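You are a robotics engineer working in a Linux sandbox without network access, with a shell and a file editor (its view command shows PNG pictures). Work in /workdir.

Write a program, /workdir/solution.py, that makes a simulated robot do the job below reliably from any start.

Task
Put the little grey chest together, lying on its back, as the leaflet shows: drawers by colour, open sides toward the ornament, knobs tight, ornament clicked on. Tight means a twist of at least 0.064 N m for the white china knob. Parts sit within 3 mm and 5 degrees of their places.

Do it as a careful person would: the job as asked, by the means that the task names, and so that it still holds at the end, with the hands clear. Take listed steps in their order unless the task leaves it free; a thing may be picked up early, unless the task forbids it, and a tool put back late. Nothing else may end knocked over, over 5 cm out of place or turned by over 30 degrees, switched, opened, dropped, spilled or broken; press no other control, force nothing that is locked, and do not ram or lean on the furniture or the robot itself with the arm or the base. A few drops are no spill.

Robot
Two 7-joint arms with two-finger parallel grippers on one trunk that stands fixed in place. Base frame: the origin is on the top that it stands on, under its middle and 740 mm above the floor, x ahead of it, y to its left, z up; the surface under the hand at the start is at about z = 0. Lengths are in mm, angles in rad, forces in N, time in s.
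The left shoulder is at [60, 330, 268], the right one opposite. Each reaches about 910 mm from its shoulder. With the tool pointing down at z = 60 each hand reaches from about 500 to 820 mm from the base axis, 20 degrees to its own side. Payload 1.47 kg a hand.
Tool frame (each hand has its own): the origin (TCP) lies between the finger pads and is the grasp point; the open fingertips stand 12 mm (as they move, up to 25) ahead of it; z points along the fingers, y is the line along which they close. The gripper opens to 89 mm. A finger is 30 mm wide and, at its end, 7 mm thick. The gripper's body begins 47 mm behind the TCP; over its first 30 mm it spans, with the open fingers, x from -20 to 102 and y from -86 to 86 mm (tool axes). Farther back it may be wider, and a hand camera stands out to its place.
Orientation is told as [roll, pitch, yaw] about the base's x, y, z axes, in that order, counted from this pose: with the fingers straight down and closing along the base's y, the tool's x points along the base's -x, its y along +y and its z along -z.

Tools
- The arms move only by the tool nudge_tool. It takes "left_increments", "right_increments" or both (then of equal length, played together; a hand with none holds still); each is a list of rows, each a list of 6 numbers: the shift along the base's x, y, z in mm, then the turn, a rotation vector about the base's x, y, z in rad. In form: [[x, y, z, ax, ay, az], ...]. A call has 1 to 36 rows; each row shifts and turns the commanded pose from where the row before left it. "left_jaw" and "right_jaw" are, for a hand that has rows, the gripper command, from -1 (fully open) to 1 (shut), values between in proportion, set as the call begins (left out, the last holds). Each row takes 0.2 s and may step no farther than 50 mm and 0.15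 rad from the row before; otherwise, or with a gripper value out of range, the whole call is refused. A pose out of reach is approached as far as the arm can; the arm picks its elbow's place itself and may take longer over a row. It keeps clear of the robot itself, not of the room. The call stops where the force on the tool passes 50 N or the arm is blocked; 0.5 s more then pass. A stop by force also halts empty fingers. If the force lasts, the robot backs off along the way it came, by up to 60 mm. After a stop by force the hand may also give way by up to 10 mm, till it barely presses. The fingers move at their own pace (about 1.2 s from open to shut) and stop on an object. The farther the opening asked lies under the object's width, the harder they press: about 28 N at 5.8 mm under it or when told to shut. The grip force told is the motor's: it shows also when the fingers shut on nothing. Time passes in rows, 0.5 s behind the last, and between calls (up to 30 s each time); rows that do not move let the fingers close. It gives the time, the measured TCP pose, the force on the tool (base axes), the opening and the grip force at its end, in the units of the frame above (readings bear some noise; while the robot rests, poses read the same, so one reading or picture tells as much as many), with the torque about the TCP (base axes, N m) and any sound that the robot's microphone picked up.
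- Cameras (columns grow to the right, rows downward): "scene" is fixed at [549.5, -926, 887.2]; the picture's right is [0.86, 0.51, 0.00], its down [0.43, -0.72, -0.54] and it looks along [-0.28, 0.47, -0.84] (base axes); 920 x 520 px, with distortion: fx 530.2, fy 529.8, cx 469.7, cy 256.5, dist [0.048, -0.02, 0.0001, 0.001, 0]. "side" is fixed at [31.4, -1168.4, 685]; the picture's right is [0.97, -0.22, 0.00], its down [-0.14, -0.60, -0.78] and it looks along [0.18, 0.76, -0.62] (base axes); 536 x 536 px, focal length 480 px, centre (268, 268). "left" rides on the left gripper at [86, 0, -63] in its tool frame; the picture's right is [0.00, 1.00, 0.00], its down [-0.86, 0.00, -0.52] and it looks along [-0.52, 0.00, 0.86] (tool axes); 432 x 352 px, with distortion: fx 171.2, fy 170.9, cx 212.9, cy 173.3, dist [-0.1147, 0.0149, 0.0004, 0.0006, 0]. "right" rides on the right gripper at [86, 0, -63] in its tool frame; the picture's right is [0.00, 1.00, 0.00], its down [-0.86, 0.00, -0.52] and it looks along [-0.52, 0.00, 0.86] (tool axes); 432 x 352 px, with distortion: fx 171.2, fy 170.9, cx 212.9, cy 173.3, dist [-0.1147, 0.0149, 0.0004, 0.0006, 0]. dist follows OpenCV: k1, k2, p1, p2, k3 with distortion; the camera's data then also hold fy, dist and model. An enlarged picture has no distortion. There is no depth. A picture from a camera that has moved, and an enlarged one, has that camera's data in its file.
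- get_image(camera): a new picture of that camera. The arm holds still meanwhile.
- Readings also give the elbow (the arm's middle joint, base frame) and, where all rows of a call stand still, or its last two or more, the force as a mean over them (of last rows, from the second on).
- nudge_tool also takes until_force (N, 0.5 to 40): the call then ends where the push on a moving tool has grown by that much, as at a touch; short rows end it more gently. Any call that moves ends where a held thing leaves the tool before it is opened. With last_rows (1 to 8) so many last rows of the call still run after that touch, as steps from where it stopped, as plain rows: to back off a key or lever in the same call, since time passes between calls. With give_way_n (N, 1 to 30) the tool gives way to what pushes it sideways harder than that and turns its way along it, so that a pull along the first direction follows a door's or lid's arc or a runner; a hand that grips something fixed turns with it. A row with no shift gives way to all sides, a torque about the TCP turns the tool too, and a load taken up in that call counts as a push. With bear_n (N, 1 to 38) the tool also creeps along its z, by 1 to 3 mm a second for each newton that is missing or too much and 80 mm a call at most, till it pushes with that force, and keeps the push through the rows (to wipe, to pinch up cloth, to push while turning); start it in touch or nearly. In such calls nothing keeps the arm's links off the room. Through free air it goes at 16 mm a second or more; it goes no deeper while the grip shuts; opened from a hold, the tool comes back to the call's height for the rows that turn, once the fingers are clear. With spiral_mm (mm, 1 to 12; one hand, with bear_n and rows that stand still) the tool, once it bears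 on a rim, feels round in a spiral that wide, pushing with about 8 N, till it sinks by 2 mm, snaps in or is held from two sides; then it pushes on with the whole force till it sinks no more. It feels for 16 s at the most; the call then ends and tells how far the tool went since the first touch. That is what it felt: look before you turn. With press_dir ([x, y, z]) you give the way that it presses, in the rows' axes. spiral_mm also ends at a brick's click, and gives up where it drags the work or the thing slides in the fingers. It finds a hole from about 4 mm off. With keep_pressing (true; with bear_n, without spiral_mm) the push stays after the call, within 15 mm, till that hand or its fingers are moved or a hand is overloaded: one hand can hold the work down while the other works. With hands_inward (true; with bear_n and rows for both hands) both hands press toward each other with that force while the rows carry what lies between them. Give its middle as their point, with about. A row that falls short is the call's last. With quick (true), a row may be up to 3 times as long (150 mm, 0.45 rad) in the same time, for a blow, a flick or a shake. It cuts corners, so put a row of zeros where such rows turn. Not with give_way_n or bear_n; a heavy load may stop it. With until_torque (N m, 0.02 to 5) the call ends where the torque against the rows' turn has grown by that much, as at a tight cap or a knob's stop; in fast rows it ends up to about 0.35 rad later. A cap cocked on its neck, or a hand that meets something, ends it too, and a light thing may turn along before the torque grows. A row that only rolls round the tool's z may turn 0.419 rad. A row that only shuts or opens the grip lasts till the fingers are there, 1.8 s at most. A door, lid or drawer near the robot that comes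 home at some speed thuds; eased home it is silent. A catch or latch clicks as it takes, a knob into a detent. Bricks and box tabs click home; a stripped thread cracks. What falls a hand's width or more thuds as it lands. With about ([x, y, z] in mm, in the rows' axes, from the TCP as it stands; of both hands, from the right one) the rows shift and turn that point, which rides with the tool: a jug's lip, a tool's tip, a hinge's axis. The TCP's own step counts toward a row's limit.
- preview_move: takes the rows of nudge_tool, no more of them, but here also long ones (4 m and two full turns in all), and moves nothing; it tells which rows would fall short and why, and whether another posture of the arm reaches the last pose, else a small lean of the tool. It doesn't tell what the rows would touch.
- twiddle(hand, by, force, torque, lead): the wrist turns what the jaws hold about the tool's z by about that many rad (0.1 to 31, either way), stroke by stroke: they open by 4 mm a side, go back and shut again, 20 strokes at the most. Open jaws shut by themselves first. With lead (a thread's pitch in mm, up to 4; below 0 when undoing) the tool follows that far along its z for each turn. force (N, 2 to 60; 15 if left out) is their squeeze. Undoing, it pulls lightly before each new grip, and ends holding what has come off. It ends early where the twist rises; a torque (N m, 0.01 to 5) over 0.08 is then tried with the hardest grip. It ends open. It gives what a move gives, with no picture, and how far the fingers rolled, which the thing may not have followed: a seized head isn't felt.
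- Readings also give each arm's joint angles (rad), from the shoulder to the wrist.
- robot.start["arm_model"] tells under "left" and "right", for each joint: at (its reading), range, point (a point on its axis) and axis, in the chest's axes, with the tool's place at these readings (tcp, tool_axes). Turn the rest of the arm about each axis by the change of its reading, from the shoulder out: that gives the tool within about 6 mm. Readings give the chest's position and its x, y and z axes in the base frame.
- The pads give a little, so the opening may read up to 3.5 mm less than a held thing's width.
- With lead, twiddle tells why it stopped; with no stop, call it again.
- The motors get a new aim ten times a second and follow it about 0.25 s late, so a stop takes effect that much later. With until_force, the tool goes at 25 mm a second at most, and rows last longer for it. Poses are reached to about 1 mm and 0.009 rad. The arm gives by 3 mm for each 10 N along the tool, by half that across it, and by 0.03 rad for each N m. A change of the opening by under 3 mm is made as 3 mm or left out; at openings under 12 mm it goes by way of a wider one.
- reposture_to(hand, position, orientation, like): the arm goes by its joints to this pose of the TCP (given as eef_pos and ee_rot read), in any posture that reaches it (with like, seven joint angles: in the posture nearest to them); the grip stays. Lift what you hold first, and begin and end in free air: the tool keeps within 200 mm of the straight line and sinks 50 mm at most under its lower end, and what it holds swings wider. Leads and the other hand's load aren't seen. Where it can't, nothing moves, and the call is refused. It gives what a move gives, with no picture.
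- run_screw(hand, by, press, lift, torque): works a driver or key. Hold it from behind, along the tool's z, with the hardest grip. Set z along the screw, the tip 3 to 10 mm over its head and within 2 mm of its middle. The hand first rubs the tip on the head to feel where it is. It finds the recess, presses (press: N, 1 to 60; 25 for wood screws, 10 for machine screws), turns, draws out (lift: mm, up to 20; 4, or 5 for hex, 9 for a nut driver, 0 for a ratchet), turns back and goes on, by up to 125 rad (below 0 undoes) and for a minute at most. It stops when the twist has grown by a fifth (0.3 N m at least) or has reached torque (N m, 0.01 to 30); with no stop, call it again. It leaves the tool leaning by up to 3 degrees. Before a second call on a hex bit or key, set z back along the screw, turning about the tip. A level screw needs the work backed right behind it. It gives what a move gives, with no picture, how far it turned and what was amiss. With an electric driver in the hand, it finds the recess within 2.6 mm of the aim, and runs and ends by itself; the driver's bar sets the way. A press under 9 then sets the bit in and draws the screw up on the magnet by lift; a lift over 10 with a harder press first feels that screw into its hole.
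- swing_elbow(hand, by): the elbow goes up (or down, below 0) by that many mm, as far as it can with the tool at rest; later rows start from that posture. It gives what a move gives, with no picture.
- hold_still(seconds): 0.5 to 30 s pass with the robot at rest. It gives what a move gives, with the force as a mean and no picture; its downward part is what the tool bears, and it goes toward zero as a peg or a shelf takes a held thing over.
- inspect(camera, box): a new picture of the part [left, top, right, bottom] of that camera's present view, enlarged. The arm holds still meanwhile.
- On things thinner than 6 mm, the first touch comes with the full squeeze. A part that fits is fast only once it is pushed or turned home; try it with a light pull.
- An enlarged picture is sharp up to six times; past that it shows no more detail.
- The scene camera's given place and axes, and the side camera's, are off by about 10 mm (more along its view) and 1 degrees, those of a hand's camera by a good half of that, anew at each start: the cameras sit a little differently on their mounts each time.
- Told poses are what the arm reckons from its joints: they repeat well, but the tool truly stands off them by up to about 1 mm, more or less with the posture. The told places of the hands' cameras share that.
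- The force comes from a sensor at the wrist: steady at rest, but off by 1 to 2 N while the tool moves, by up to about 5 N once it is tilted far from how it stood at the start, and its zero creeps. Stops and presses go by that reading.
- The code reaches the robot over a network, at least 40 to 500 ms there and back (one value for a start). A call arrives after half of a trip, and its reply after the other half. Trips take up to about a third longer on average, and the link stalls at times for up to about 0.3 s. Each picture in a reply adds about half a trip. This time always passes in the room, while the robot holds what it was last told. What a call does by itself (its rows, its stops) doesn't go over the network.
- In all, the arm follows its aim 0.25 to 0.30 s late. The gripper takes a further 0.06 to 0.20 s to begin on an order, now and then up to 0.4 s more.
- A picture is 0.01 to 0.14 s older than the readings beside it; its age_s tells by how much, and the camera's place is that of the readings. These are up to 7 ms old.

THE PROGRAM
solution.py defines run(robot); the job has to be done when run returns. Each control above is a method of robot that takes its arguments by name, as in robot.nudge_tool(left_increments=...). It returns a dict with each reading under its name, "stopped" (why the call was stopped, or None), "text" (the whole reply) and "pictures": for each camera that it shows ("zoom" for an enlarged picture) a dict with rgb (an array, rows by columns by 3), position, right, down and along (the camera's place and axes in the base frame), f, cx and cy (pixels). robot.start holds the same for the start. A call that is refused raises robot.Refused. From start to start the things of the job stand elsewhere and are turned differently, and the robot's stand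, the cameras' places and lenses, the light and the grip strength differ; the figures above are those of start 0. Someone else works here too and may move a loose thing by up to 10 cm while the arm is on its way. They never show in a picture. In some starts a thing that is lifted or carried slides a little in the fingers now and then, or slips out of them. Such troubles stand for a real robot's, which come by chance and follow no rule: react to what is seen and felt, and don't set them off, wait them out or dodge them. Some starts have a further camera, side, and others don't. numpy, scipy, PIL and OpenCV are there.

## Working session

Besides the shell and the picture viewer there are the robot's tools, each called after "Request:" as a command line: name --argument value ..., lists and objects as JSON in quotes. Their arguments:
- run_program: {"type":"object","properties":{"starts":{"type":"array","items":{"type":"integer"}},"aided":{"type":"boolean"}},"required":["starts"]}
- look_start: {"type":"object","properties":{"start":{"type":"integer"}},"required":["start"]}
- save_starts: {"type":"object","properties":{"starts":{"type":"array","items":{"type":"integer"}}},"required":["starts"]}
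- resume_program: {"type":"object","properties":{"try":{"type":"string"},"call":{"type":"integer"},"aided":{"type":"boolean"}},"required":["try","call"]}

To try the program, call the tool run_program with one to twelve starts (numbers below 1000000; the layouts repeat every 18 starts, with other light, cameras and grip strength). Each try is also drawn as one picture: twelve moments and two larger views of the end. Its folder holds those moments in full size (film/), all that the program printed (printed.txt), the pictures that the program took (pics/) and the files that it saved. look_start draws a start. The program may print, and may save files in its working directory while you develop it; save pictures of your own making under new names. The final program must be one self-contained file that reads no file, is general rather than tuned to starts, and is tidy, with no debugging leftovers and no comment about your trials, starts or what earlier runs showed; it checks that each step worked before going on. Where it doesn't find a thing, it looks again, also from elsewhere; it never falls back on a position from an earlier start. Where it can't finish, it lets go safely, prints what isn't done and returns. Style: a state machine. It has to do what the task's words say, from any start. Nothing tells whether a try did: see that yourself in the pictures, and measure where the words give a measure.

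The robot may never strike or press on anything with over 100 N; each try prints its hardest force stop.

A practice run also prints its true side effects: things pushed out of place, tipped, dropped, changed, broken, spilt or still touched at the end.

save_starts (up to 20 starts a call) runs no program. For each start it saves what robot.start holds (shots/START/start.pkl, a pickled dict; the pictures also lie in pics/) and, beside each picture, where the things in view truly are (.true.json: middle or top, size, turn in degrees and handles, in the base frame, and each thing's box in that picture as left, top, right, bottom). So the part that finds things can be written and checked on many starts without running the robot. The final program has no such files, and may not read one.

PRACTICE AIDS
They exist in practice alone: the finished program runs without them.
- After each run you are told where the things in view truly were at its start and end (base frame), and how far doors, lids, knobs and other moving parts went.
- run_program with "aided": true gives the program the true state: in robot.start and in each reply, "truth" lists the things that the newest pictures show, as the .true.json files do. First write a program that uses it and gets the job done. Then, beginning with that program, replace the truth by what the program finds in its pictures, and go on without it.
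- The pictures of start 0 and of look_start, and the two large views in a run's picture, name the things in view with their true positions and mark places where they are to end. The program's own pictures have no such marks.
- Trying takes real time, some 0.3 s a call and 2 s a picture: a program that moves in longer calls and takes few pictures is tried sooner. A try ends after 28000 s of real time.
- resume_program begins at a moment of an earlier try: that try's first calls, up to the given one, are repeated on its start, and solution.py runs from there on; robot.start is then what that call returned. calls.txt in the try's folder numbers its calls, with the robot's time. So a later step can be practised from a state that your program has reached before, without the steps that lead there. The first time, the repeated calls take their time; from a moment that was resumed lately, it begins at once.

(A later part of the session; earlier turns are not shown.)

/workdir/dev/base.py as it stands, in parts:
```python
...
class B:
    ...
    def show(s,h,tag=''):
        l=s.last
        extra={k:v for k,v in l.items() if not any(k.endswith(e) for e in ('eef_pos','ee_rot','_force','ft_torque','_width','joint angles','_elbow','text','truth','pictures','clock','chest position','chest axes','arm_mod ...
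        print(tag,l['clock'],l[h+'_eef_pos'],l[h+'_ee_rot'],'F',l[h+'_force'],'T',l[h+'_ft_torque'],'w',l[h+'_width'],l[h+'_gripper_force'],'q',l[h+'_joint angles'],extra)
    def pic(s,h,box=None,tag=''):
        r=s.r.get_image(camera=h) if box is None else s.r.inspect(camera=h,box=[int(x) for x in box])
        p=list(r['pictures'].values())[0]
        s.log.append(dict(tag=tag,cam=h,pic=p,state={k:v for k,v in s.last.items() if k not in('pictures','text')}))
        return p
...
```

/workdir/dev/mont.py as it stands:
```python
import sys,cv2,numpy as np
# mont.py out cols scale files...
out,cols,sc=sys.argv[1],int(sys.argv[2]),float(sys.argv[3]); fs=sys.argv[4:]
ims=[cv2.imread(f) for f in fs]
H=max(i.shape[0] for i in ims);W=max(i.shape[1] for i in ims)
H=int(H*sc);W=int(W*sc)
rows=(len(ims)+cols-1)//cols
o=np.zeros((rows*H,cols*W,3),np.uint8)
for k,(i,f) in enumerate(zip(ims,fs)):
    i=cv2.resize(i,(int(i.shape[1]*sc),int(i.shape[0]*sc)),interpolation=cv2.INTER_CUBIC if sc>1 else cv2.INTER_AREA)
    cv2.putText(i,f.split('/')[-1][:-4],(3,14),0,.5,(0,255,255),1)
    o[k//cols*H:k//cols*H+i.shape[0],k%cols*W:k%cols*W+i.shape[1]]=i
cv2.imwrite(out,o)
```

View /workdir/v/a.png

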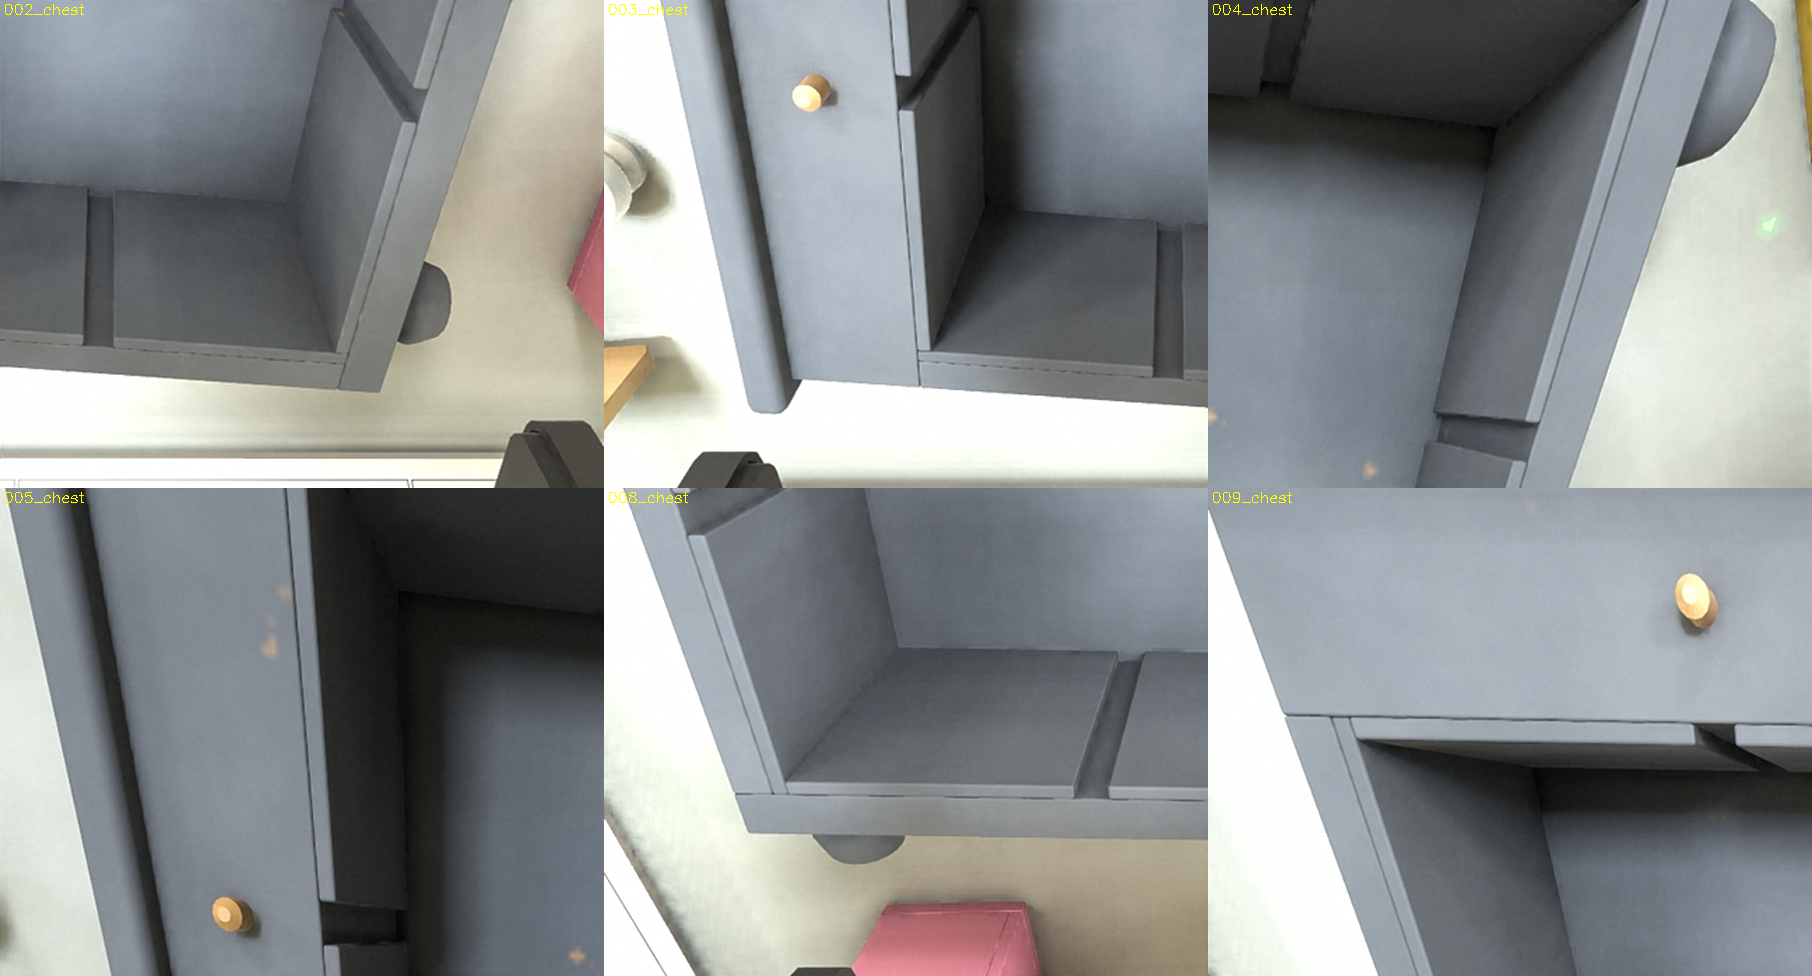

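View /workdir/v/b.png

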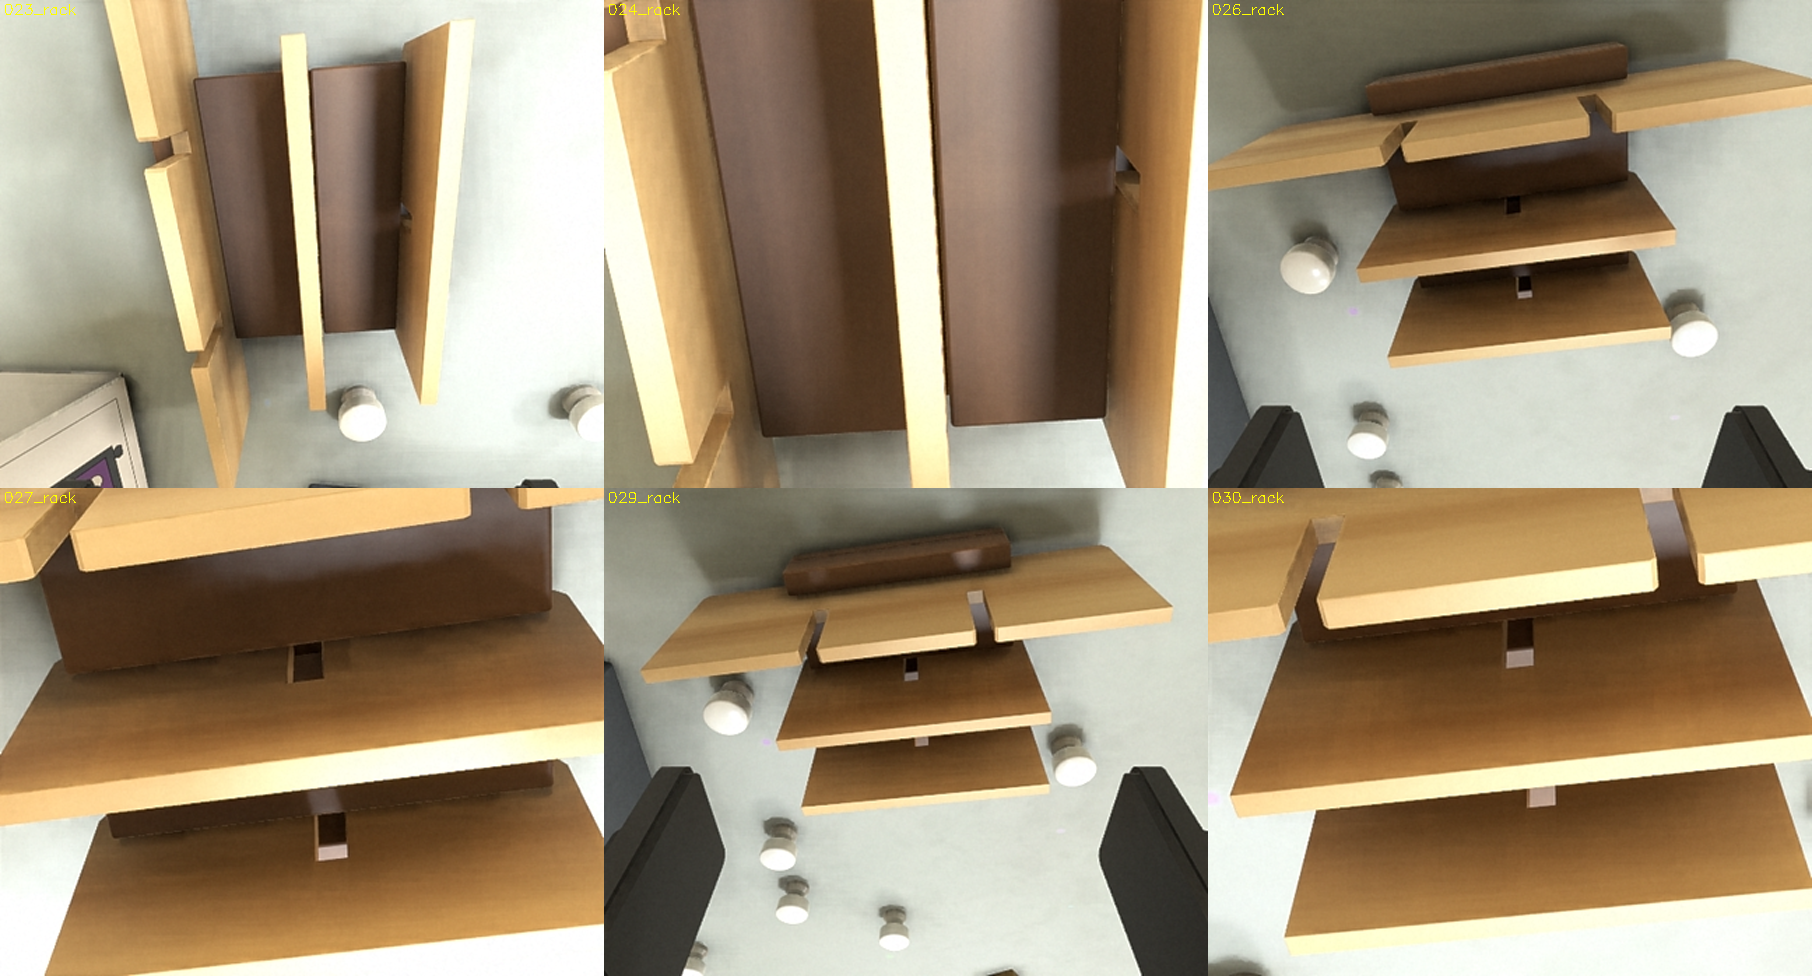

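View /workdir/v/c.png

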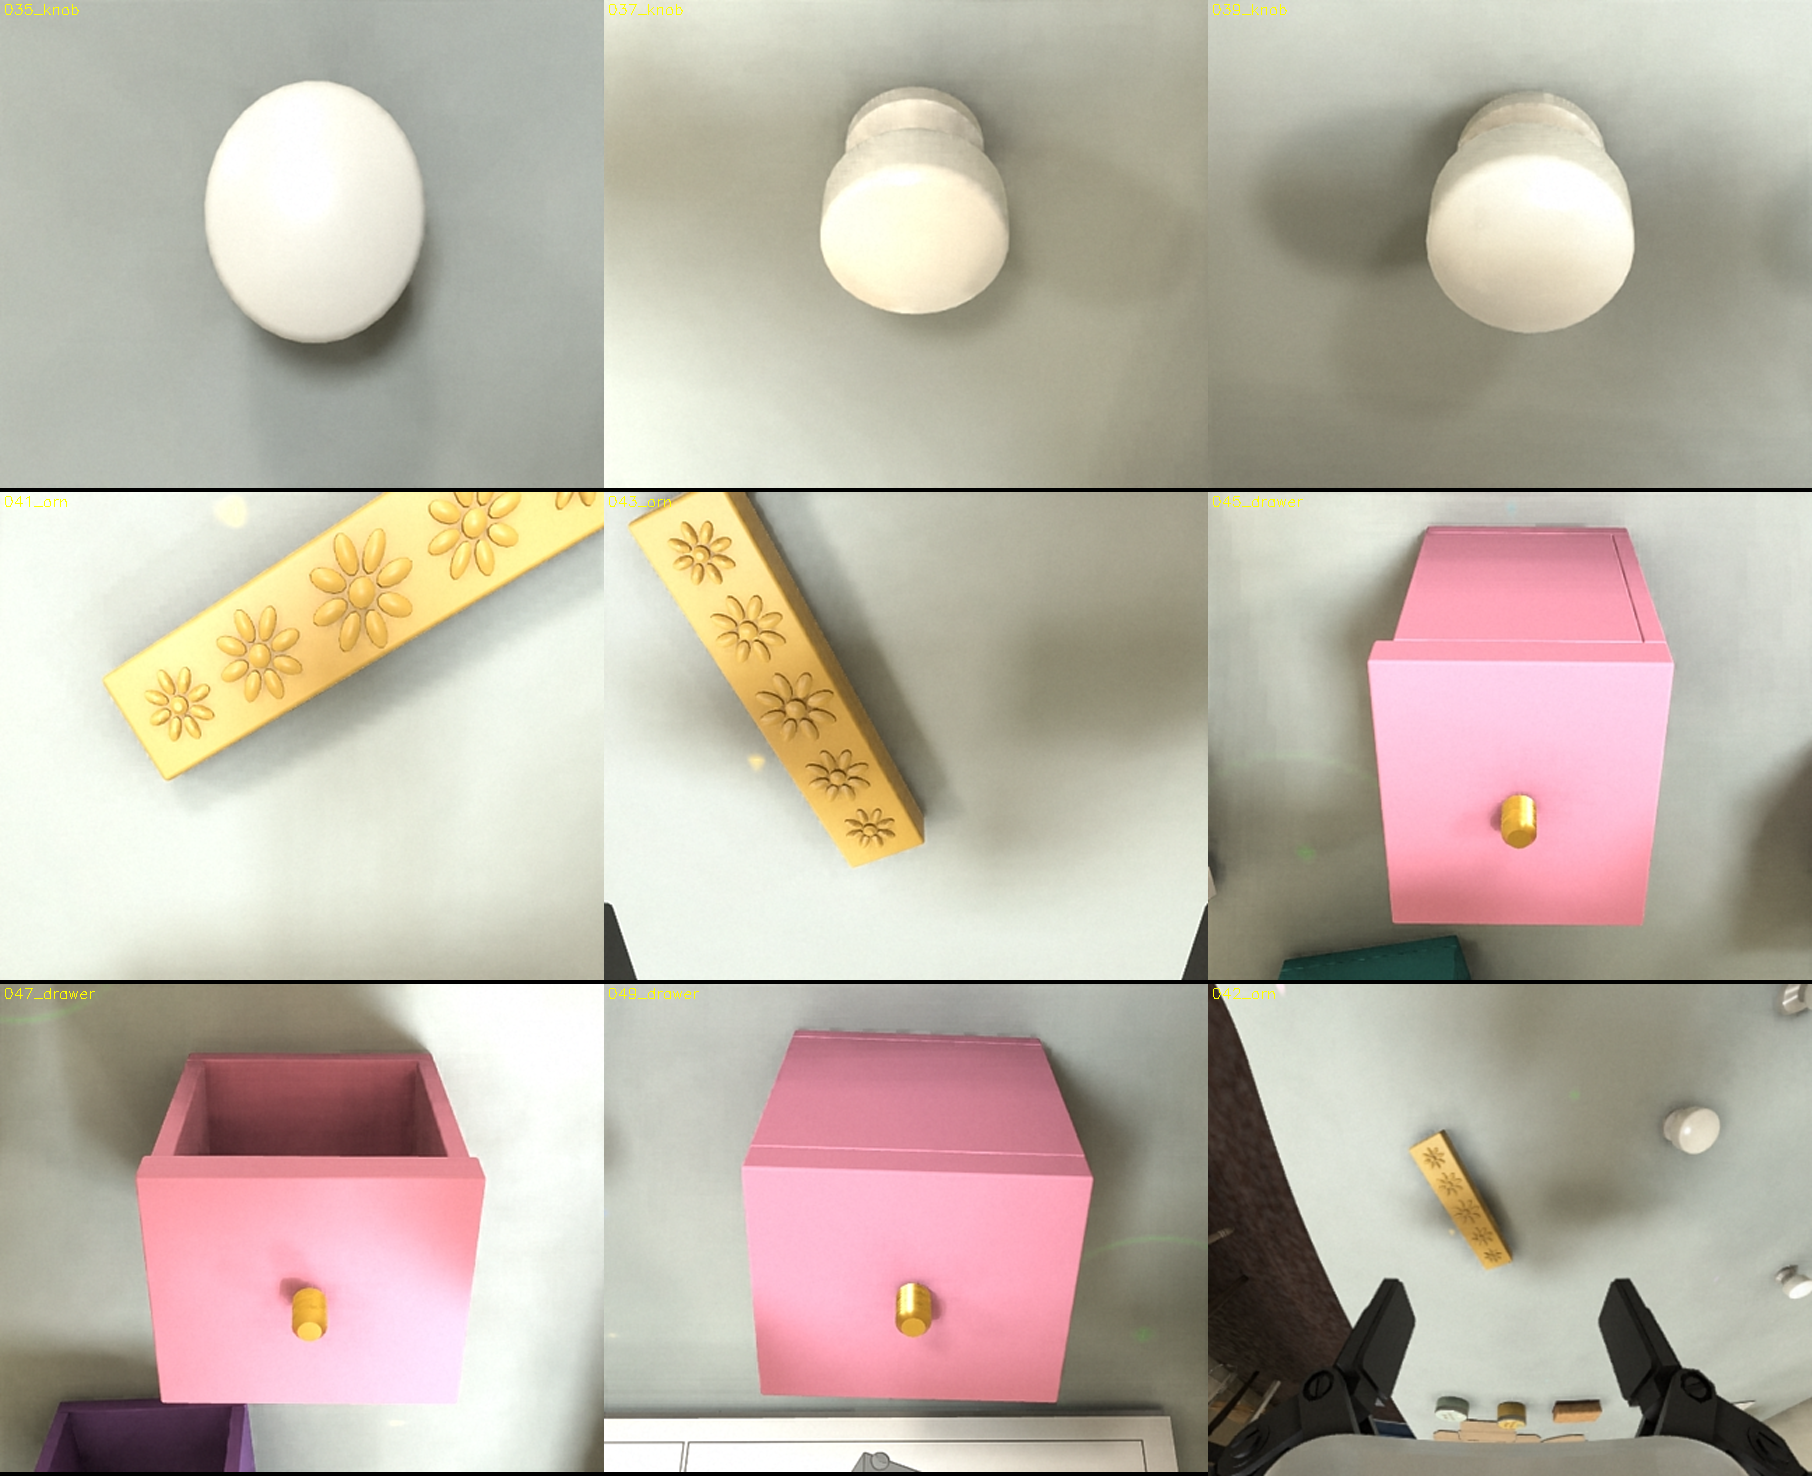

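```bash
cd /workdir; cat > dev/meas.py <<'E'
import numpy as np, cv2, pickle
from scipy.spatial.transform import Rotation as Rot
def rv(w): return Rot.from_rotvec(w).as_matrix()
class View:
    def __init__(s,pic):
        s.pic=pic; s.rgb=pic['rgb']; s.img=cv2.GaussianBlur(s.rgb.astype(np.float32),(0,0),.6)
        A=np.array([pic['right'],pic['down'],pic['along']],float).T
        u,_,vt=np.linalg.svd(A); s.A=u@vt; s.p=np.array(pic['position'],float)
        s.f=np.array([pic['f'],pic.get('fy',pic['f'])]); s.c=np.array([pic['cx'],pic['cy']]); s.d=pic.get('dist')
    def cam(s,m): return s.p+s.A@m[:3], s.A@rv(m[3:6]*1e-3)
    def proj(s,X,m):
        p,A=s.cam(m); Y=(X-p)@A; x=Y[:,:2]/np.maximum(Y[:,2:],1)
        if s.d is not None:
            k1,k2,p1,p2,k3=s.d; r2=np.minimum((x**2).sum(1,keepdims=True),4); a,b=x[:,:1],x[:,1:]
            x=x*(1+k1*r2+k2*r2**2)+np.hstack([2*p1*a*b+p2*(r2+2*a*a),p1*(r2+2*b*b)+2*p2*a*b])
        return x*s.f+s.c
def hidden(X,eye,boxes,eps=.25):
    d=eye-X; d=np.where(abs(d)<1e-9,1e-9,d); hid=np.zeros(len(X),bool)
    for lo,hi in boxes:
        a=(np.array(lo)+eps-X)/d; b=(np.array(hi)-eps-X)/d
        t0=np.minimum(a,b).max(1); t1=np.maximum(a,b).min(1)
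        hid|=(t1>np.maximum(t0,0))&(t0<1)
    return hid
def search(v,u,t,k):
    n=np.stack([-t[:,1],t[:,0]],1); o=np.arange(-k-1,k+1.01,.5)
    pr=0
    for s in (-2,-1,0,1,2):
        g=(u+t*s)[:,None]+n[:,None]*o[None,:,None]
        pr=pr+cv2.remap(v.img,g[...,0].astype(np.float32),g[...,1].astype(np.float32),cv2.INTER_CUBIC,borderMode=cv2.BORDER_REPLICATE)/5
    G=np.linalg.norm(pr[:,2:]-pr[:,:-2],axis=2); o=o[1:-1]
    pk=(G[:,1:-1]>=G[:,2:])&(G[:,1:-1]>=G[:,:-2])
    sc=G[:,1:-1]*pk*np.exp(-.5*(o[1:-1]/(k*.7))**2); j=sc.argmax(1)+1; i=np.arange(len(u))
    a,b,c=G[i,j-1],G[i,j],G[i,j+1]
    off=o[j]+.25*(a-c)/np.minimum(a-2*b+c,-1e-6)
    return n,off,b*(sc.max(1)>0)
def sample(segs,counts):
    P=[];T=[];I=[]
    for k,((a,b),n) in enumerate(zip(segs,counts)):
        a=np.array(a,float);b=np.array(b,float); s=(np.arange(n)+1)/(n+1)
        P.append(a+s[:,None]*(b-a));T.append(np.tile((b-a)/np.linalg.norm(b-a),(n,1)));I+= [k]*n
    return np.vstack(P),np.vstack(T),np.array(I)
def bundle(views,model,par,free,ks,prior={},viewsig=.3,draw=None,thr=4,step=2.5):
    """model(par)->(segs,boxes,R,p); par holds m0..m5 (mount); every pose has a small own error"""
    keys=sorted(set(tuple(np.round(v.p/3)) for v in views)); vi=[keys.index(tuple(np.round(v.p/3))) for v in views]
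    x=np.array([par[k] for k in free]+[0]*(6*len(keys)),float); x0=x.copy()
    sig=np.array([prior.get(k,1e3) for k in free]+[viewsig]*0+([viewsig]*3+[viewsig*3]*3)*len(keys))
    counts=[max(2,int(np.linalg.norm(np.subtract(a,b))/step)) for a,b in model(par)[0]]
    def state(x):
        q=dict(par);q.update(zip(free,x)); segs,boxes,R,p=model(q); P,T,I=sample(segs,counts)
        m=np.array([q['m%d'%i] for i in range(6)]); e=x[len(free):].reshape(-1,6)
        return q,P,T,I,boxes,R,p,[m+e[i] for i in vi]
    for k in ks:
        q,P,T,I,boxes,R,p,ms=state(x); obs=[]
        for v,m in zip(views,ms):
            u=v.proj(P@R.T+p,m); t=v.proj((P+T*.1)@R.T+p,m)-u; L=np.linalg.norm(t,axis=1,keepdims=True); t/=L+1e-9
            h,w=v.rgb.shape[:2]; eye=R.T@(v.cam(m)[0]-p)
            ok=(u[:,0]>5)&(u[:,0]<w-6)&(u[:,1]>5)&(u[:,1]<h-6)&~hidden(P,eye,boxes)
            ix=np.nonzero(ok)[0]
            if len(ix)==0: obs.append((ix,np.zeros((0,2)),np.zeros((0,2)),np.zeros(0))); continue
            n,off,g=search(v,u[ix],t[ix],k); gd=g>thr
            obs.append((ix[gd],n[gd],(u[ix]+n*off[:,None])[gd],np.minimum(g[gd]/12,1)))
        def res(x):
            q,P,T,I,boxes,R,p,ms=state(x); W=P@R.T+p
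            return np.concatenate([((v.proj(W[ix],m)-y)*n).sum(1) for v,m,(ix,n,y,g) in zip(views,ms,obs)])
        g=np.concatenate([o[3] for o in obs]); r=res(x)
        J=np.stack([(res(x+1e-3*e)-r)/1e-3 for e in np.eye(len(x))],1); dx=np.zeros(len(x))
        for it in range(8):
            w=g/(1+((r+J@dx)/max(k*.25,.4))**2)**2*.3
            dx=-np.linalg.solve(J.T@(J*w[:,None])+np.diag(sig**-2.),J.T@(w*r)+(x-x0)/sig**2)
        x=x+dx; r=res(x)
    print('n',len(r),'med|r|',np.median(abs(r)).round(3),'view err rms',x[len(free):].reshape(-1,6).std(0).round(2))
    q,P,T,I,boxes,R,p,ms=state(x)
    if draw:
        for j,(v,m,(ix,n,y,g)) in enumerate(zip(views,ms,obs)):
            im=cv2.resize(v.rgb[...,::-1],None,fx=2,fy=2,interpolation=cv2.INTER_CUBIC)
            vis=~hidden(P,R.T@(v.cam(m)[0]-p),boxes)
            for a in v.proj(P[vis]@R.T+p,m):
                if abs(a).max()<2000: cv2.circle(im,tuple(int(c) for c in (a*2+.5)*16),16,(0,0,255),-1,cv2.LINE_AA,4)
            cv2.imwrite(f'v/{draw}{j:02d}.png',im)
    return q
def ortho(v,m,R,p,z,ext,res=.25):
    xs=np.arange(ext[0],ext[1],res);ys=np.arange(ext[3],ext[2],-res);X,Y=np.meshgrid(xs,ys)
    u=v.proj(np.stack([X.ravel(),Y.ravel(),np.full(X.size,z)],1)@R.T+p,m).reshape(X.shape+(2,)).astype(np.float32)
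    im=cv2.remap(v.rgb[...,::-1],u[...,0],u[...,1],cv2.INTER_CUBIC)
    for x in range(int(np.ceil(ext[0]/10))*10,int(ext[1]),10):
        cv2.line(im,(int((x-ext[0])/res),0),(int((x-ext[0])/res),8),(0,0,255)); 
        if x%20==0: cv2.putText(im,str(x),(int((x-ext[0])/res)-10,20),0,.35,(0,0,255))
    for y in range(int(np.ceil(ext[2]/10))*10,int(ext[3]),10):
        cv2.line(im,(0,int((ext[3]-y)/res)),(8,int((ext[3]-y)/res)),(0,0,255)); cv2.putText(im,str(y),(10,int((ext[3]-y)/res)+3),0,.35,(0,0,255))
    return im
def show(q): print(' '.join(f'{k}={v:.2f}' for k,v in q.items()))
E
cat > /tmp/o.py <<'E'
import sys; sys.path.insert(0,'dev')
from meas import *
L=pickle.load(open('runs/006_start6/log.pkl','rb'))
R=rv([0,0,np.radians(175)]);p=np.array([321,-406,0.])
ims=[ortho(View(L[i]['pic']),np.zeros(6),R,p,72,(-125,125,-100,100),.3) for i in (17,21)]
cv2.imwrite('v/a.png',np.hstack(ims))
E
python3 /tmp/o.py
```

```text
(no output)
```

View /workdir/v/a.png

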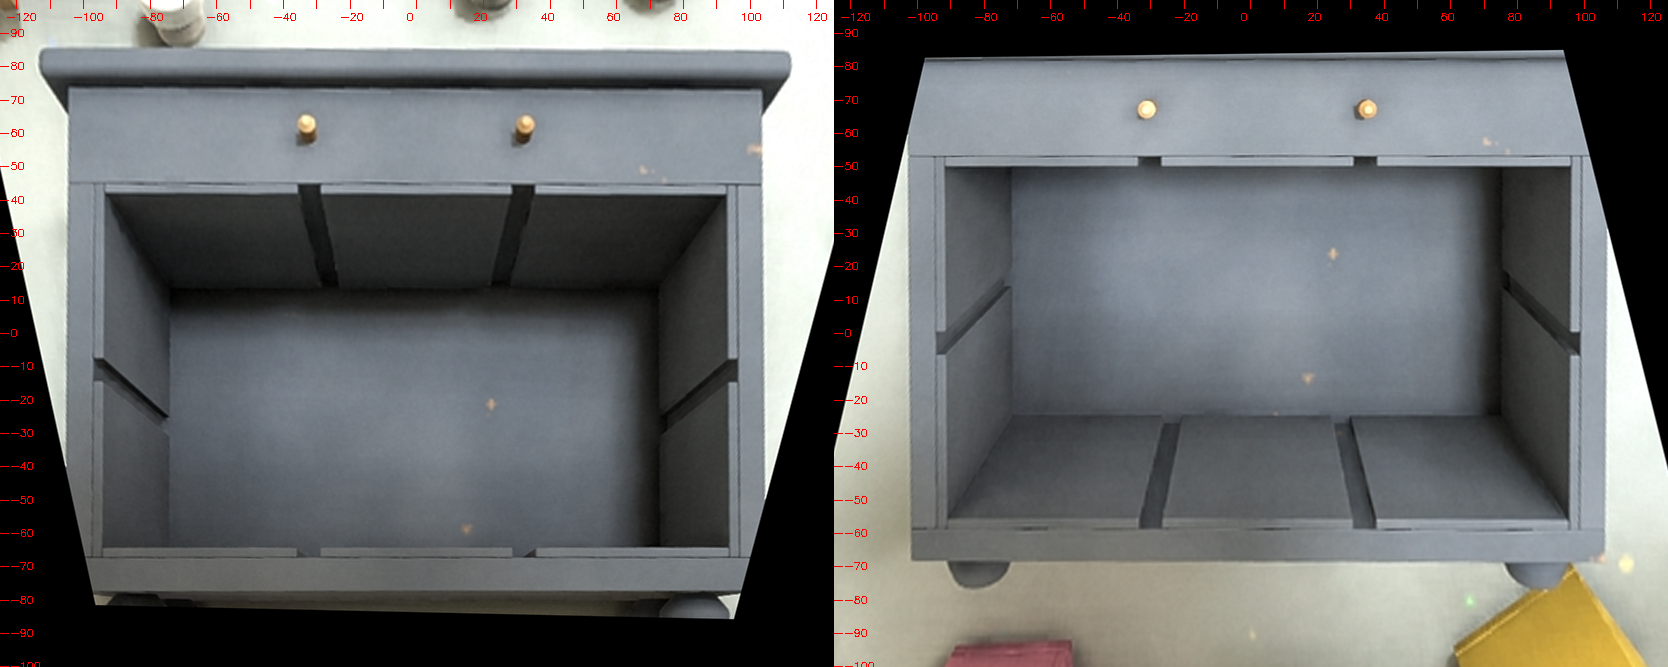

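```bash
cd /workdir; cat > /tmp/c.py <<'E'
import sys; sys.path.insert(0,'dev')
from meas import *
L=pickle.load(open('runs/006_start6/log.pkl','rb'))
def model(q,coarse=False):
    a,b,A,B,T,H,F,g,gx,t=[q[k] for k in 'a b A B T H F g gx t'.split()]; g/=2
    cx,cy,cz=q['cx'],q['cy'],q['cz']
    S=[]
    for s in(-1,1):
        S+=[((s*A,-B,H),(s*A,T-3,H))]
        S+=[((s*a,-b,H),(s*a,-g,H)),((s*a,g,H),(s*a,b,H))]
        S+=[((-a,s*b,H),(-gx-g,s*b,H)),((-gx+g,s*b,H),(gx-g,s*b,H)),((gx+g,s*b,H),(a,s*b,H))]
        S+=[((s*cx,cy,3),(s*cx,cy,cz-3))]
        if not q.get('coarse'):
          S+=[((s*a,-b,F),(s*a,b,F)),((-a,s*b,F),(a,s*b,F))]
          S+=[((s*A,-B,0),(s*A,-B,H))]
          for e in(-1,1):
            S+=[((s*a,e*g,F),(s*a,e*g,H))]
            for w in(-1,1): S+=[((w*gx+e*g,s*b,F),(w*gx+e*g,s*b,H))]
    S+=[((-A,-B,H),(A,-B,H)),((-cx+3,cy,cz),(cx-3,cy,cz))]
    bx=[((-A,-B,0),(-a,T,H)),((a,-B,0),(A,T,H)),((-A,-B,0),(A,-b,H)),((-A,b,0),(A,T,H)),((-cx,T,0),(cx,cy,cz))]
    return S,bx,rv([0,0,q['yaw']*1e-3]),np.array([q['x'],q['y'],0])
q=dict(a=93.5,b=53.5,A=104.5,B=66.5,T=86,H=72,F=6,g=7,gx=32.5,t=3,cx=111,cy=94,cz=77,yaw=np.radians(175)*1e3,x=321.6,y=-399,m0=0,m1=0,m2=0,m3=0,m4=0,m5=0,coarse=1)
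M=['m%d'%i for i in range(6)]
V=[View(L[i]['pic']) for i in (0,6,12,14,16,18,20)]
q=bundle(V,model,q,['x','y','yaw']+M,[10,8,6,4,3,2],prior={k:8 for k in M});show(q)
q['coarse']=0
V=[View(e['pic']) for e in L[:22] if 'dist' not in e['pic']]
q=bundle(V,model,q,['x','y','yaw']+M+'a b A B H F g gx'.split(),[5,4,3,3,2,2],prior={k:8 for k in M},draw='f');show(q)
pickle.dump(q,open('/tmp/q6.pkl','wb'))
E
python3 /tmp/c.py; python3 dev/mont.py v/a.png 2 1 v/f00.png v/f01.png v/f02.png v/f05.png
```

```text
n 3222 med|r| 0.113 view err rms [0.05 0.06 0.12 0.14 0.09 0.05]
a=93.50 b=53.50 A=104.50 B=66.50 T=86.00 H=72.00 F=6.00 g=7.00 gx=32.50 t=3.00 cx=111.00 cy=94.00 cz=77.00 yaw=3053.98 x=320.76 y=-399.16 m0=0.52 m1=-0.84 m2=1.56 m3=-18.81 m4=-3.76 m5=-1.77 coarse=1.00
n 7280 med|r| 0.155 view err rms [0.05 0.05 0.1  0.27 0.17 0.21]
a=93.13 b=53.04 A=103.94 B=65.97 T=86.00 H=73.19 F=7.80 g=7.00 gx=31.91 t=3.00 cx=111.00 cy=94.00 cz=77.00 yaw=3051.16 x=320.76 y=-399.11 m0=0.42 m1=-0.27 m2=1.90 m3=-16.30 m4=-5.99 m5=1.16 coarse=0.00
```

View /workdir/v/a.png

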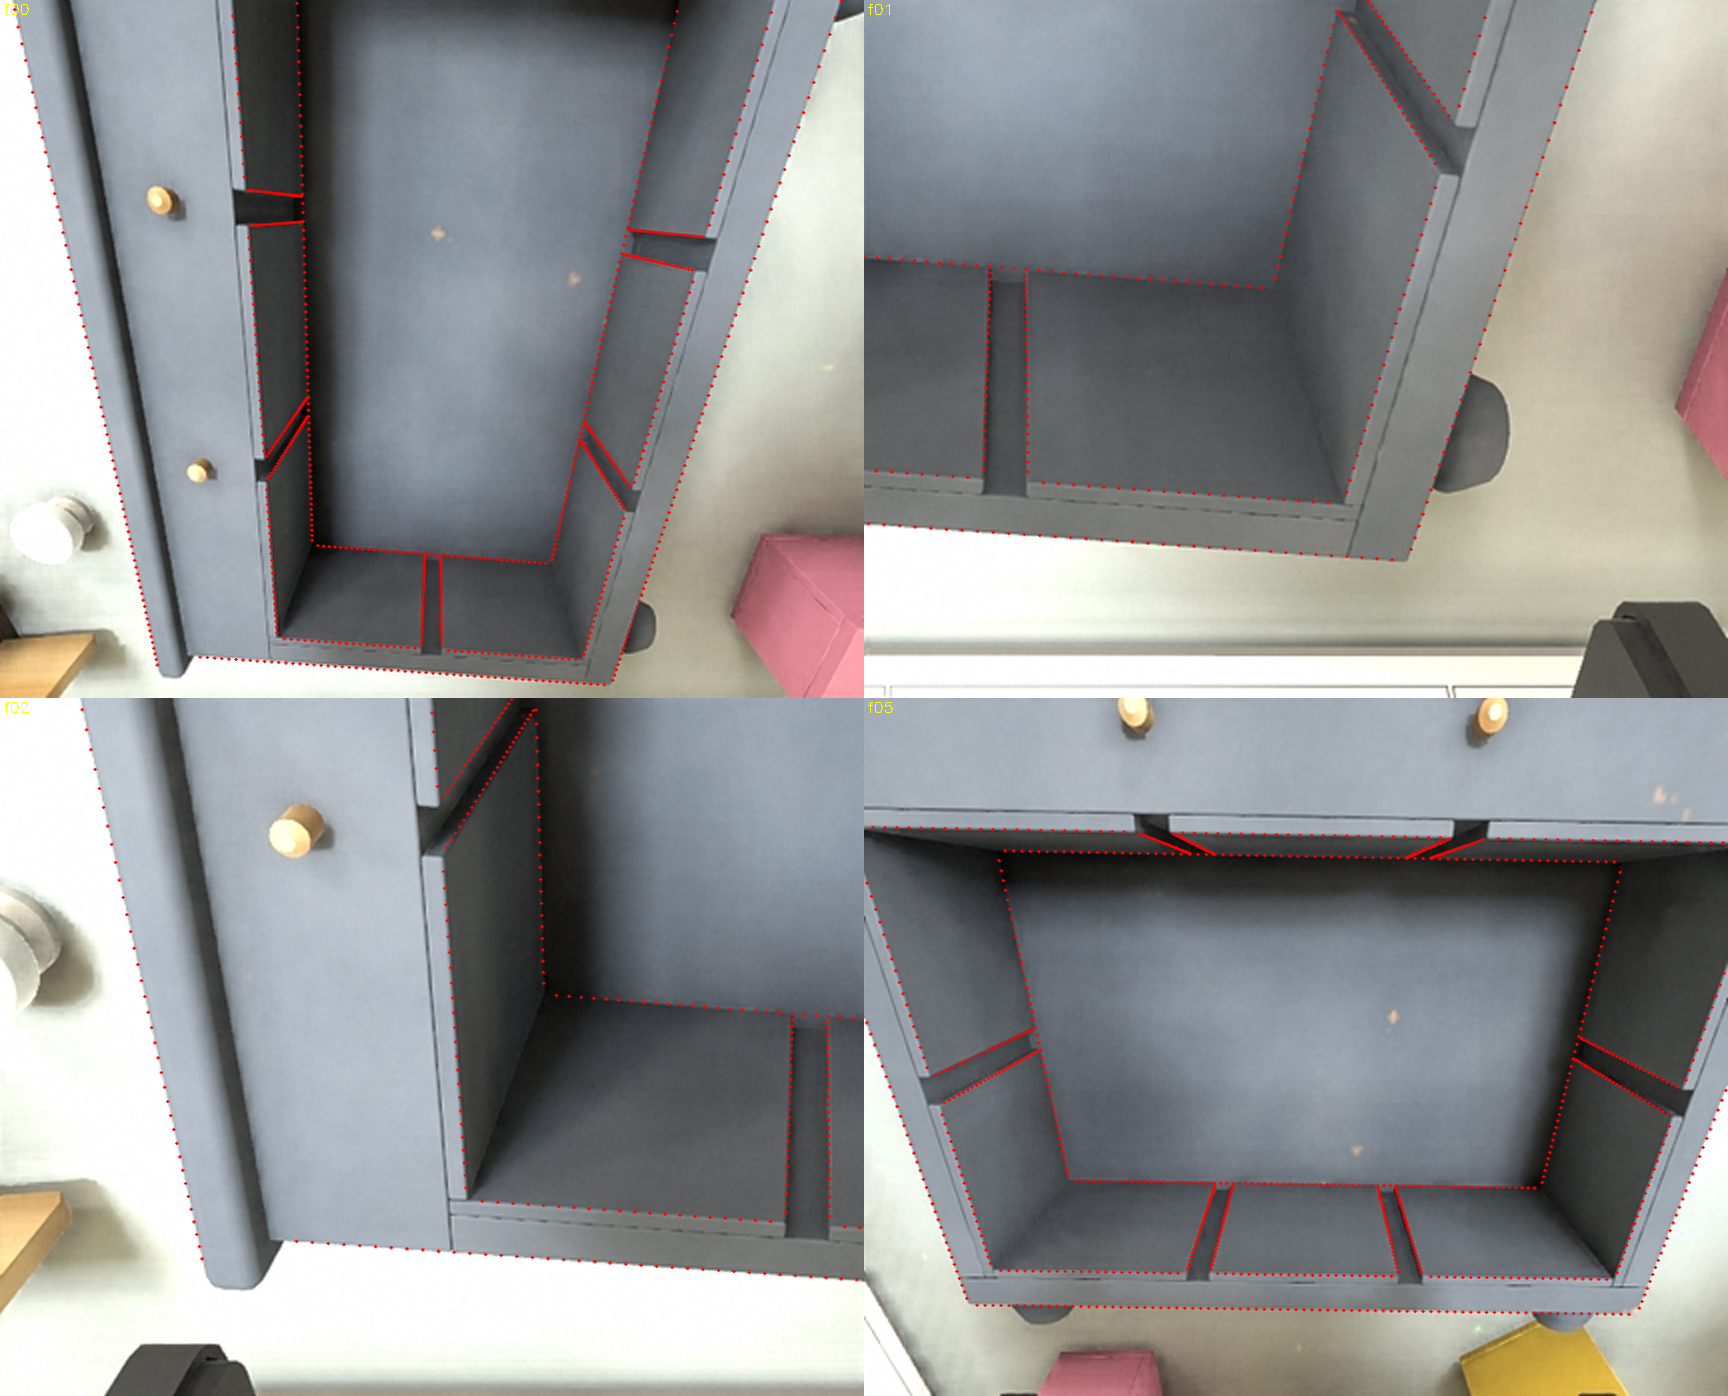

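```bash
cd /workdir; cat > /tmp/c2.py <<'E'
import sys; sys.path.insert(0,'dev')
from meas import *
L=pickle.load(open('runs/006_start6/log.pkl','rb'))
q0=pickle.load(open('/tmp/q6.pkl','rb')); M={k:v for k,v in q0.items() if k[0]=='m'}; m=np.array([M['m%d'%i] for i in range(6)])
def boxe(lo,hi,ins=0.0):
    S=[]
    for ax in range(3):
        o=[i for i in range(3) if i!=ax]
        for u in (lo[o[0]],hi[o[0]]):
            for w in (lo[o[1]],hi[o[1]]):
                a=[0]*3;b=[0]*3;a[o[0]]=b[o[0]]=u;a[o[1]]=b[o[1]]=w;a[ax]=lo[ax];b[ax]=hi[ax];S.append((a,b))
    return S
def drawer(q):
    a,b,c,H,t=[q[k] for k in 'a b c H t'.split()]
    top=((-a,-b,H-t),(a,b,H)); body=((-q['a2'],-b,0),(q['a2'],c,H-t))
    S=[s for s in boxe(*top) if not(s[0][2]==s[1][2]==H-t and s[0][1]<0)]+[s for s in boxe(*body) if s[0][2]==0]
    return S,[top,body],rv([0,0,q['yaw']*1e-3]),np.array([q['x'],q['y'],q['z']])
q=dict(a=28.5,a2=28.5,b=24.5,c=20.5,H=66,t=6,x=432,y=-235,z=0,yaw=np.radians(-92)*1e3,**M)
V=[View(L[i]['pic']) for i in (45,47,49)]
q=bundle(V,drawer,q,['x','y','yaw','z'],[12,8,6],viewsig=.1);show(q)
q=bundle(V,drawer,q,['x','y','z','yaw','a','a2','b','c','H','t'],[8,6,4,3,2,2],viewsig=.1,draw='f');show(q)
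R=rv([0,0,q['yaw']*1e-3]);p=np.array([q['x'],q['y'],q['z']])
def vert(v,R,p,ext,res=.1):
    # plane through the axis, facing the camera
    e=v.cam(m)[0]-p; e[2]=0; e/=np.linalg.norm(e); Rr=np.array([np.cross([0,0,1],e),[0,0,1],e]).T
    return ortho(v,m,Rr,p,0,ext,res)
ims=[vert(v,R,p,(-12,12,55,85),.06) for v in V]
Rc=rv([0,0,q0['yaw']*1e-3]);pc=np.array([q0['x'],q0['y'],0])
ims+=[vert(View(L[i]['pic']),Rc,pc+Rc@[s*33,70,0],(-12,12,60,90),.06) for i,s in ((3,-1),(17,1),(15,1))]
cv2.imwrite('v/b.png',np.vstack([np.hstack(ims[:3]),np.hstack(ims[3:])]))
for nm,x,y,l in (('long',468,-663,95.5),('s1',428,-667,55.5),('s2',388,-671,55.5)):
    def div(q):
        b=((-q['l'],-q['t'],q['z0']),(q['l'],q['t'],q['H']))
        return [s for s in boxe(*b) if s[1][2]==q['H']],[b,((-45,-50,0),(45,50,22))],rv([0,0,q['yaw']*1e-3])@rv([q['lean']*1e-3,0,0]),np.array([q['x'],q['y'],0])
    q=dict(l=l,t=3,z0=8,H=74,x=x,y=y,yaw=np.radians(-85)*1e3,lean=0,**M)
    V=[View(L[i]['pic']) for i in (23,26,29,32)]
    q=bundle(V,div,q,['x','y','yaw'],[4,3],viewsig=.1)
    q=bundle(V,div,q,['x','y','yaw','l','t','H','lean'],[4,3,2,2],viewsig=.1);show(q)
def orn(q):
    b=((-q['l'],-q['t'],0),(q['l'],q['t'],q['H']))
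    return [s for s in boxe(*b)],[b],rv([0,0,q['yaw']*1e-3]),np.array([q['x'],q['y'],q['z']])
v=View(L[42]['pic'])
def hit(v,u,z):
    from scipy.optimize import least_squares
    return least_squares(lambda a:v.proj(np.array([[a[0],a[1],z]]),m)[0]-u,[100,-700]).x
v=View(L[43]['pic']);c=[hit(v,np.array(u)/1.4,10) for u in ((25,28),(80,-12),(300,352),(249,374))];print(c)
q=dict(l=50,t=10,H=10,z=0,x=np.mean(c,0)[0],y=np.mean(c,0)[1],yaw=np.arctan2(*(c[3]-c[0])[::-1])*1e3,**M)
V=[View(L[i]['pic']) for i in (40,41,42,43)]
q=bundle(V,orn,q,['x','y','yaw','l','t','H'],[12,10,8,6,4],viewsig=.1);show(q)
q=bundle(V,orn,q,['x','y','z','yaw','l','t','H'],[4,3,2,2],viewsig=.1,draw='g');show(q)
ims=[vert(View(L[i]['pic']),None,np.array([276,-570,0.]),(-20,20,-10,35),.08) for i in (37,39)]
cv2.imwrite('v/c.png',np.hstack(ims))
E
python3 /tmp/c2.py | sed 's/ m0=.*//'; python3 dev/mont.py v/a.png 3 .7 v/f0[012].png v/g0[13].png v/b.png
```

```text
n 379 med|r| 0.926 view err rms [0.06 0.04 0.02 0.06 0.08 0.01]
a=28.50 a2=28.50 b=24.50 c=20.50 H=66.00 t=6.00 x=432.01 y=-234.76 z=1.45 yaw=-1614.84
n 343 med|r| 0.23 view err rms [0.02 0.01 0.   0.01 0.03 0.01]
a=29.20 a2=28.02 b=24.71 c=20.60 H=64.49 t=4.78 x=431.78 y=-234.87 z=2.88 yaw=-1610.55
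n 576 med|r| 1.005 view err rms [0.01 0.02 0.01 0.05 0.03 0.02]
n 731 med|r| 0.129 view err rms [0.01 0.01 0.   0.01 0.01 0.  ]
l=95.27 t=2.94 z0=8.00 H=76.53 x=467.25 y=-663.07 yaw=-1478.22 lean=4.32
n 578 med|r| 0.635 view err rms [0.01 0.01 0.01 0.02 0.02 0.  ]
n 577 med|r| 0.11 view err rms [0.01 0.01 0.   0.01 0.01 0.  ]
l=55.26 t=3.01 z0=8.00 H=76.65 x=427.39 y=-666.80 yaw=-1478.17 lean=2.80
n 515 med|r| 1.258 view err rms [0.02 0.01 0.   0.02 0.03 0.  ]
n 564 med|r| 0.09 view err rms [0.01 0.01 0.   0.03 0.02 0.01]
l=55.24 t=2.96 z0=8.00 H=76.63 x=387.60 y=-670.49 yaw=-1478.20 lean=2.03
[array([   9.42364498, -666.43569125]), array([  21.46064263, -657.9351015 ]), array([  70.76181573, -747.91908486]), array([  57.14567484, -756.84070164])]
n 422 med|r| 0.168 view err rms [0.01 0.   0.   0.   0.   0.01]
l=49.77 t=8.52 H=13.42 z=0.00 x=40.95 y=-706.68 yaw=-1080.67
n 384 med|r| 0.149 view err rms [0. 0. 0. 0. 0. 0.]
l=49.76 t=8.44 H=13.79 z=-0.32 x=40.89 y=-706.71 yaw=-1080.78
```

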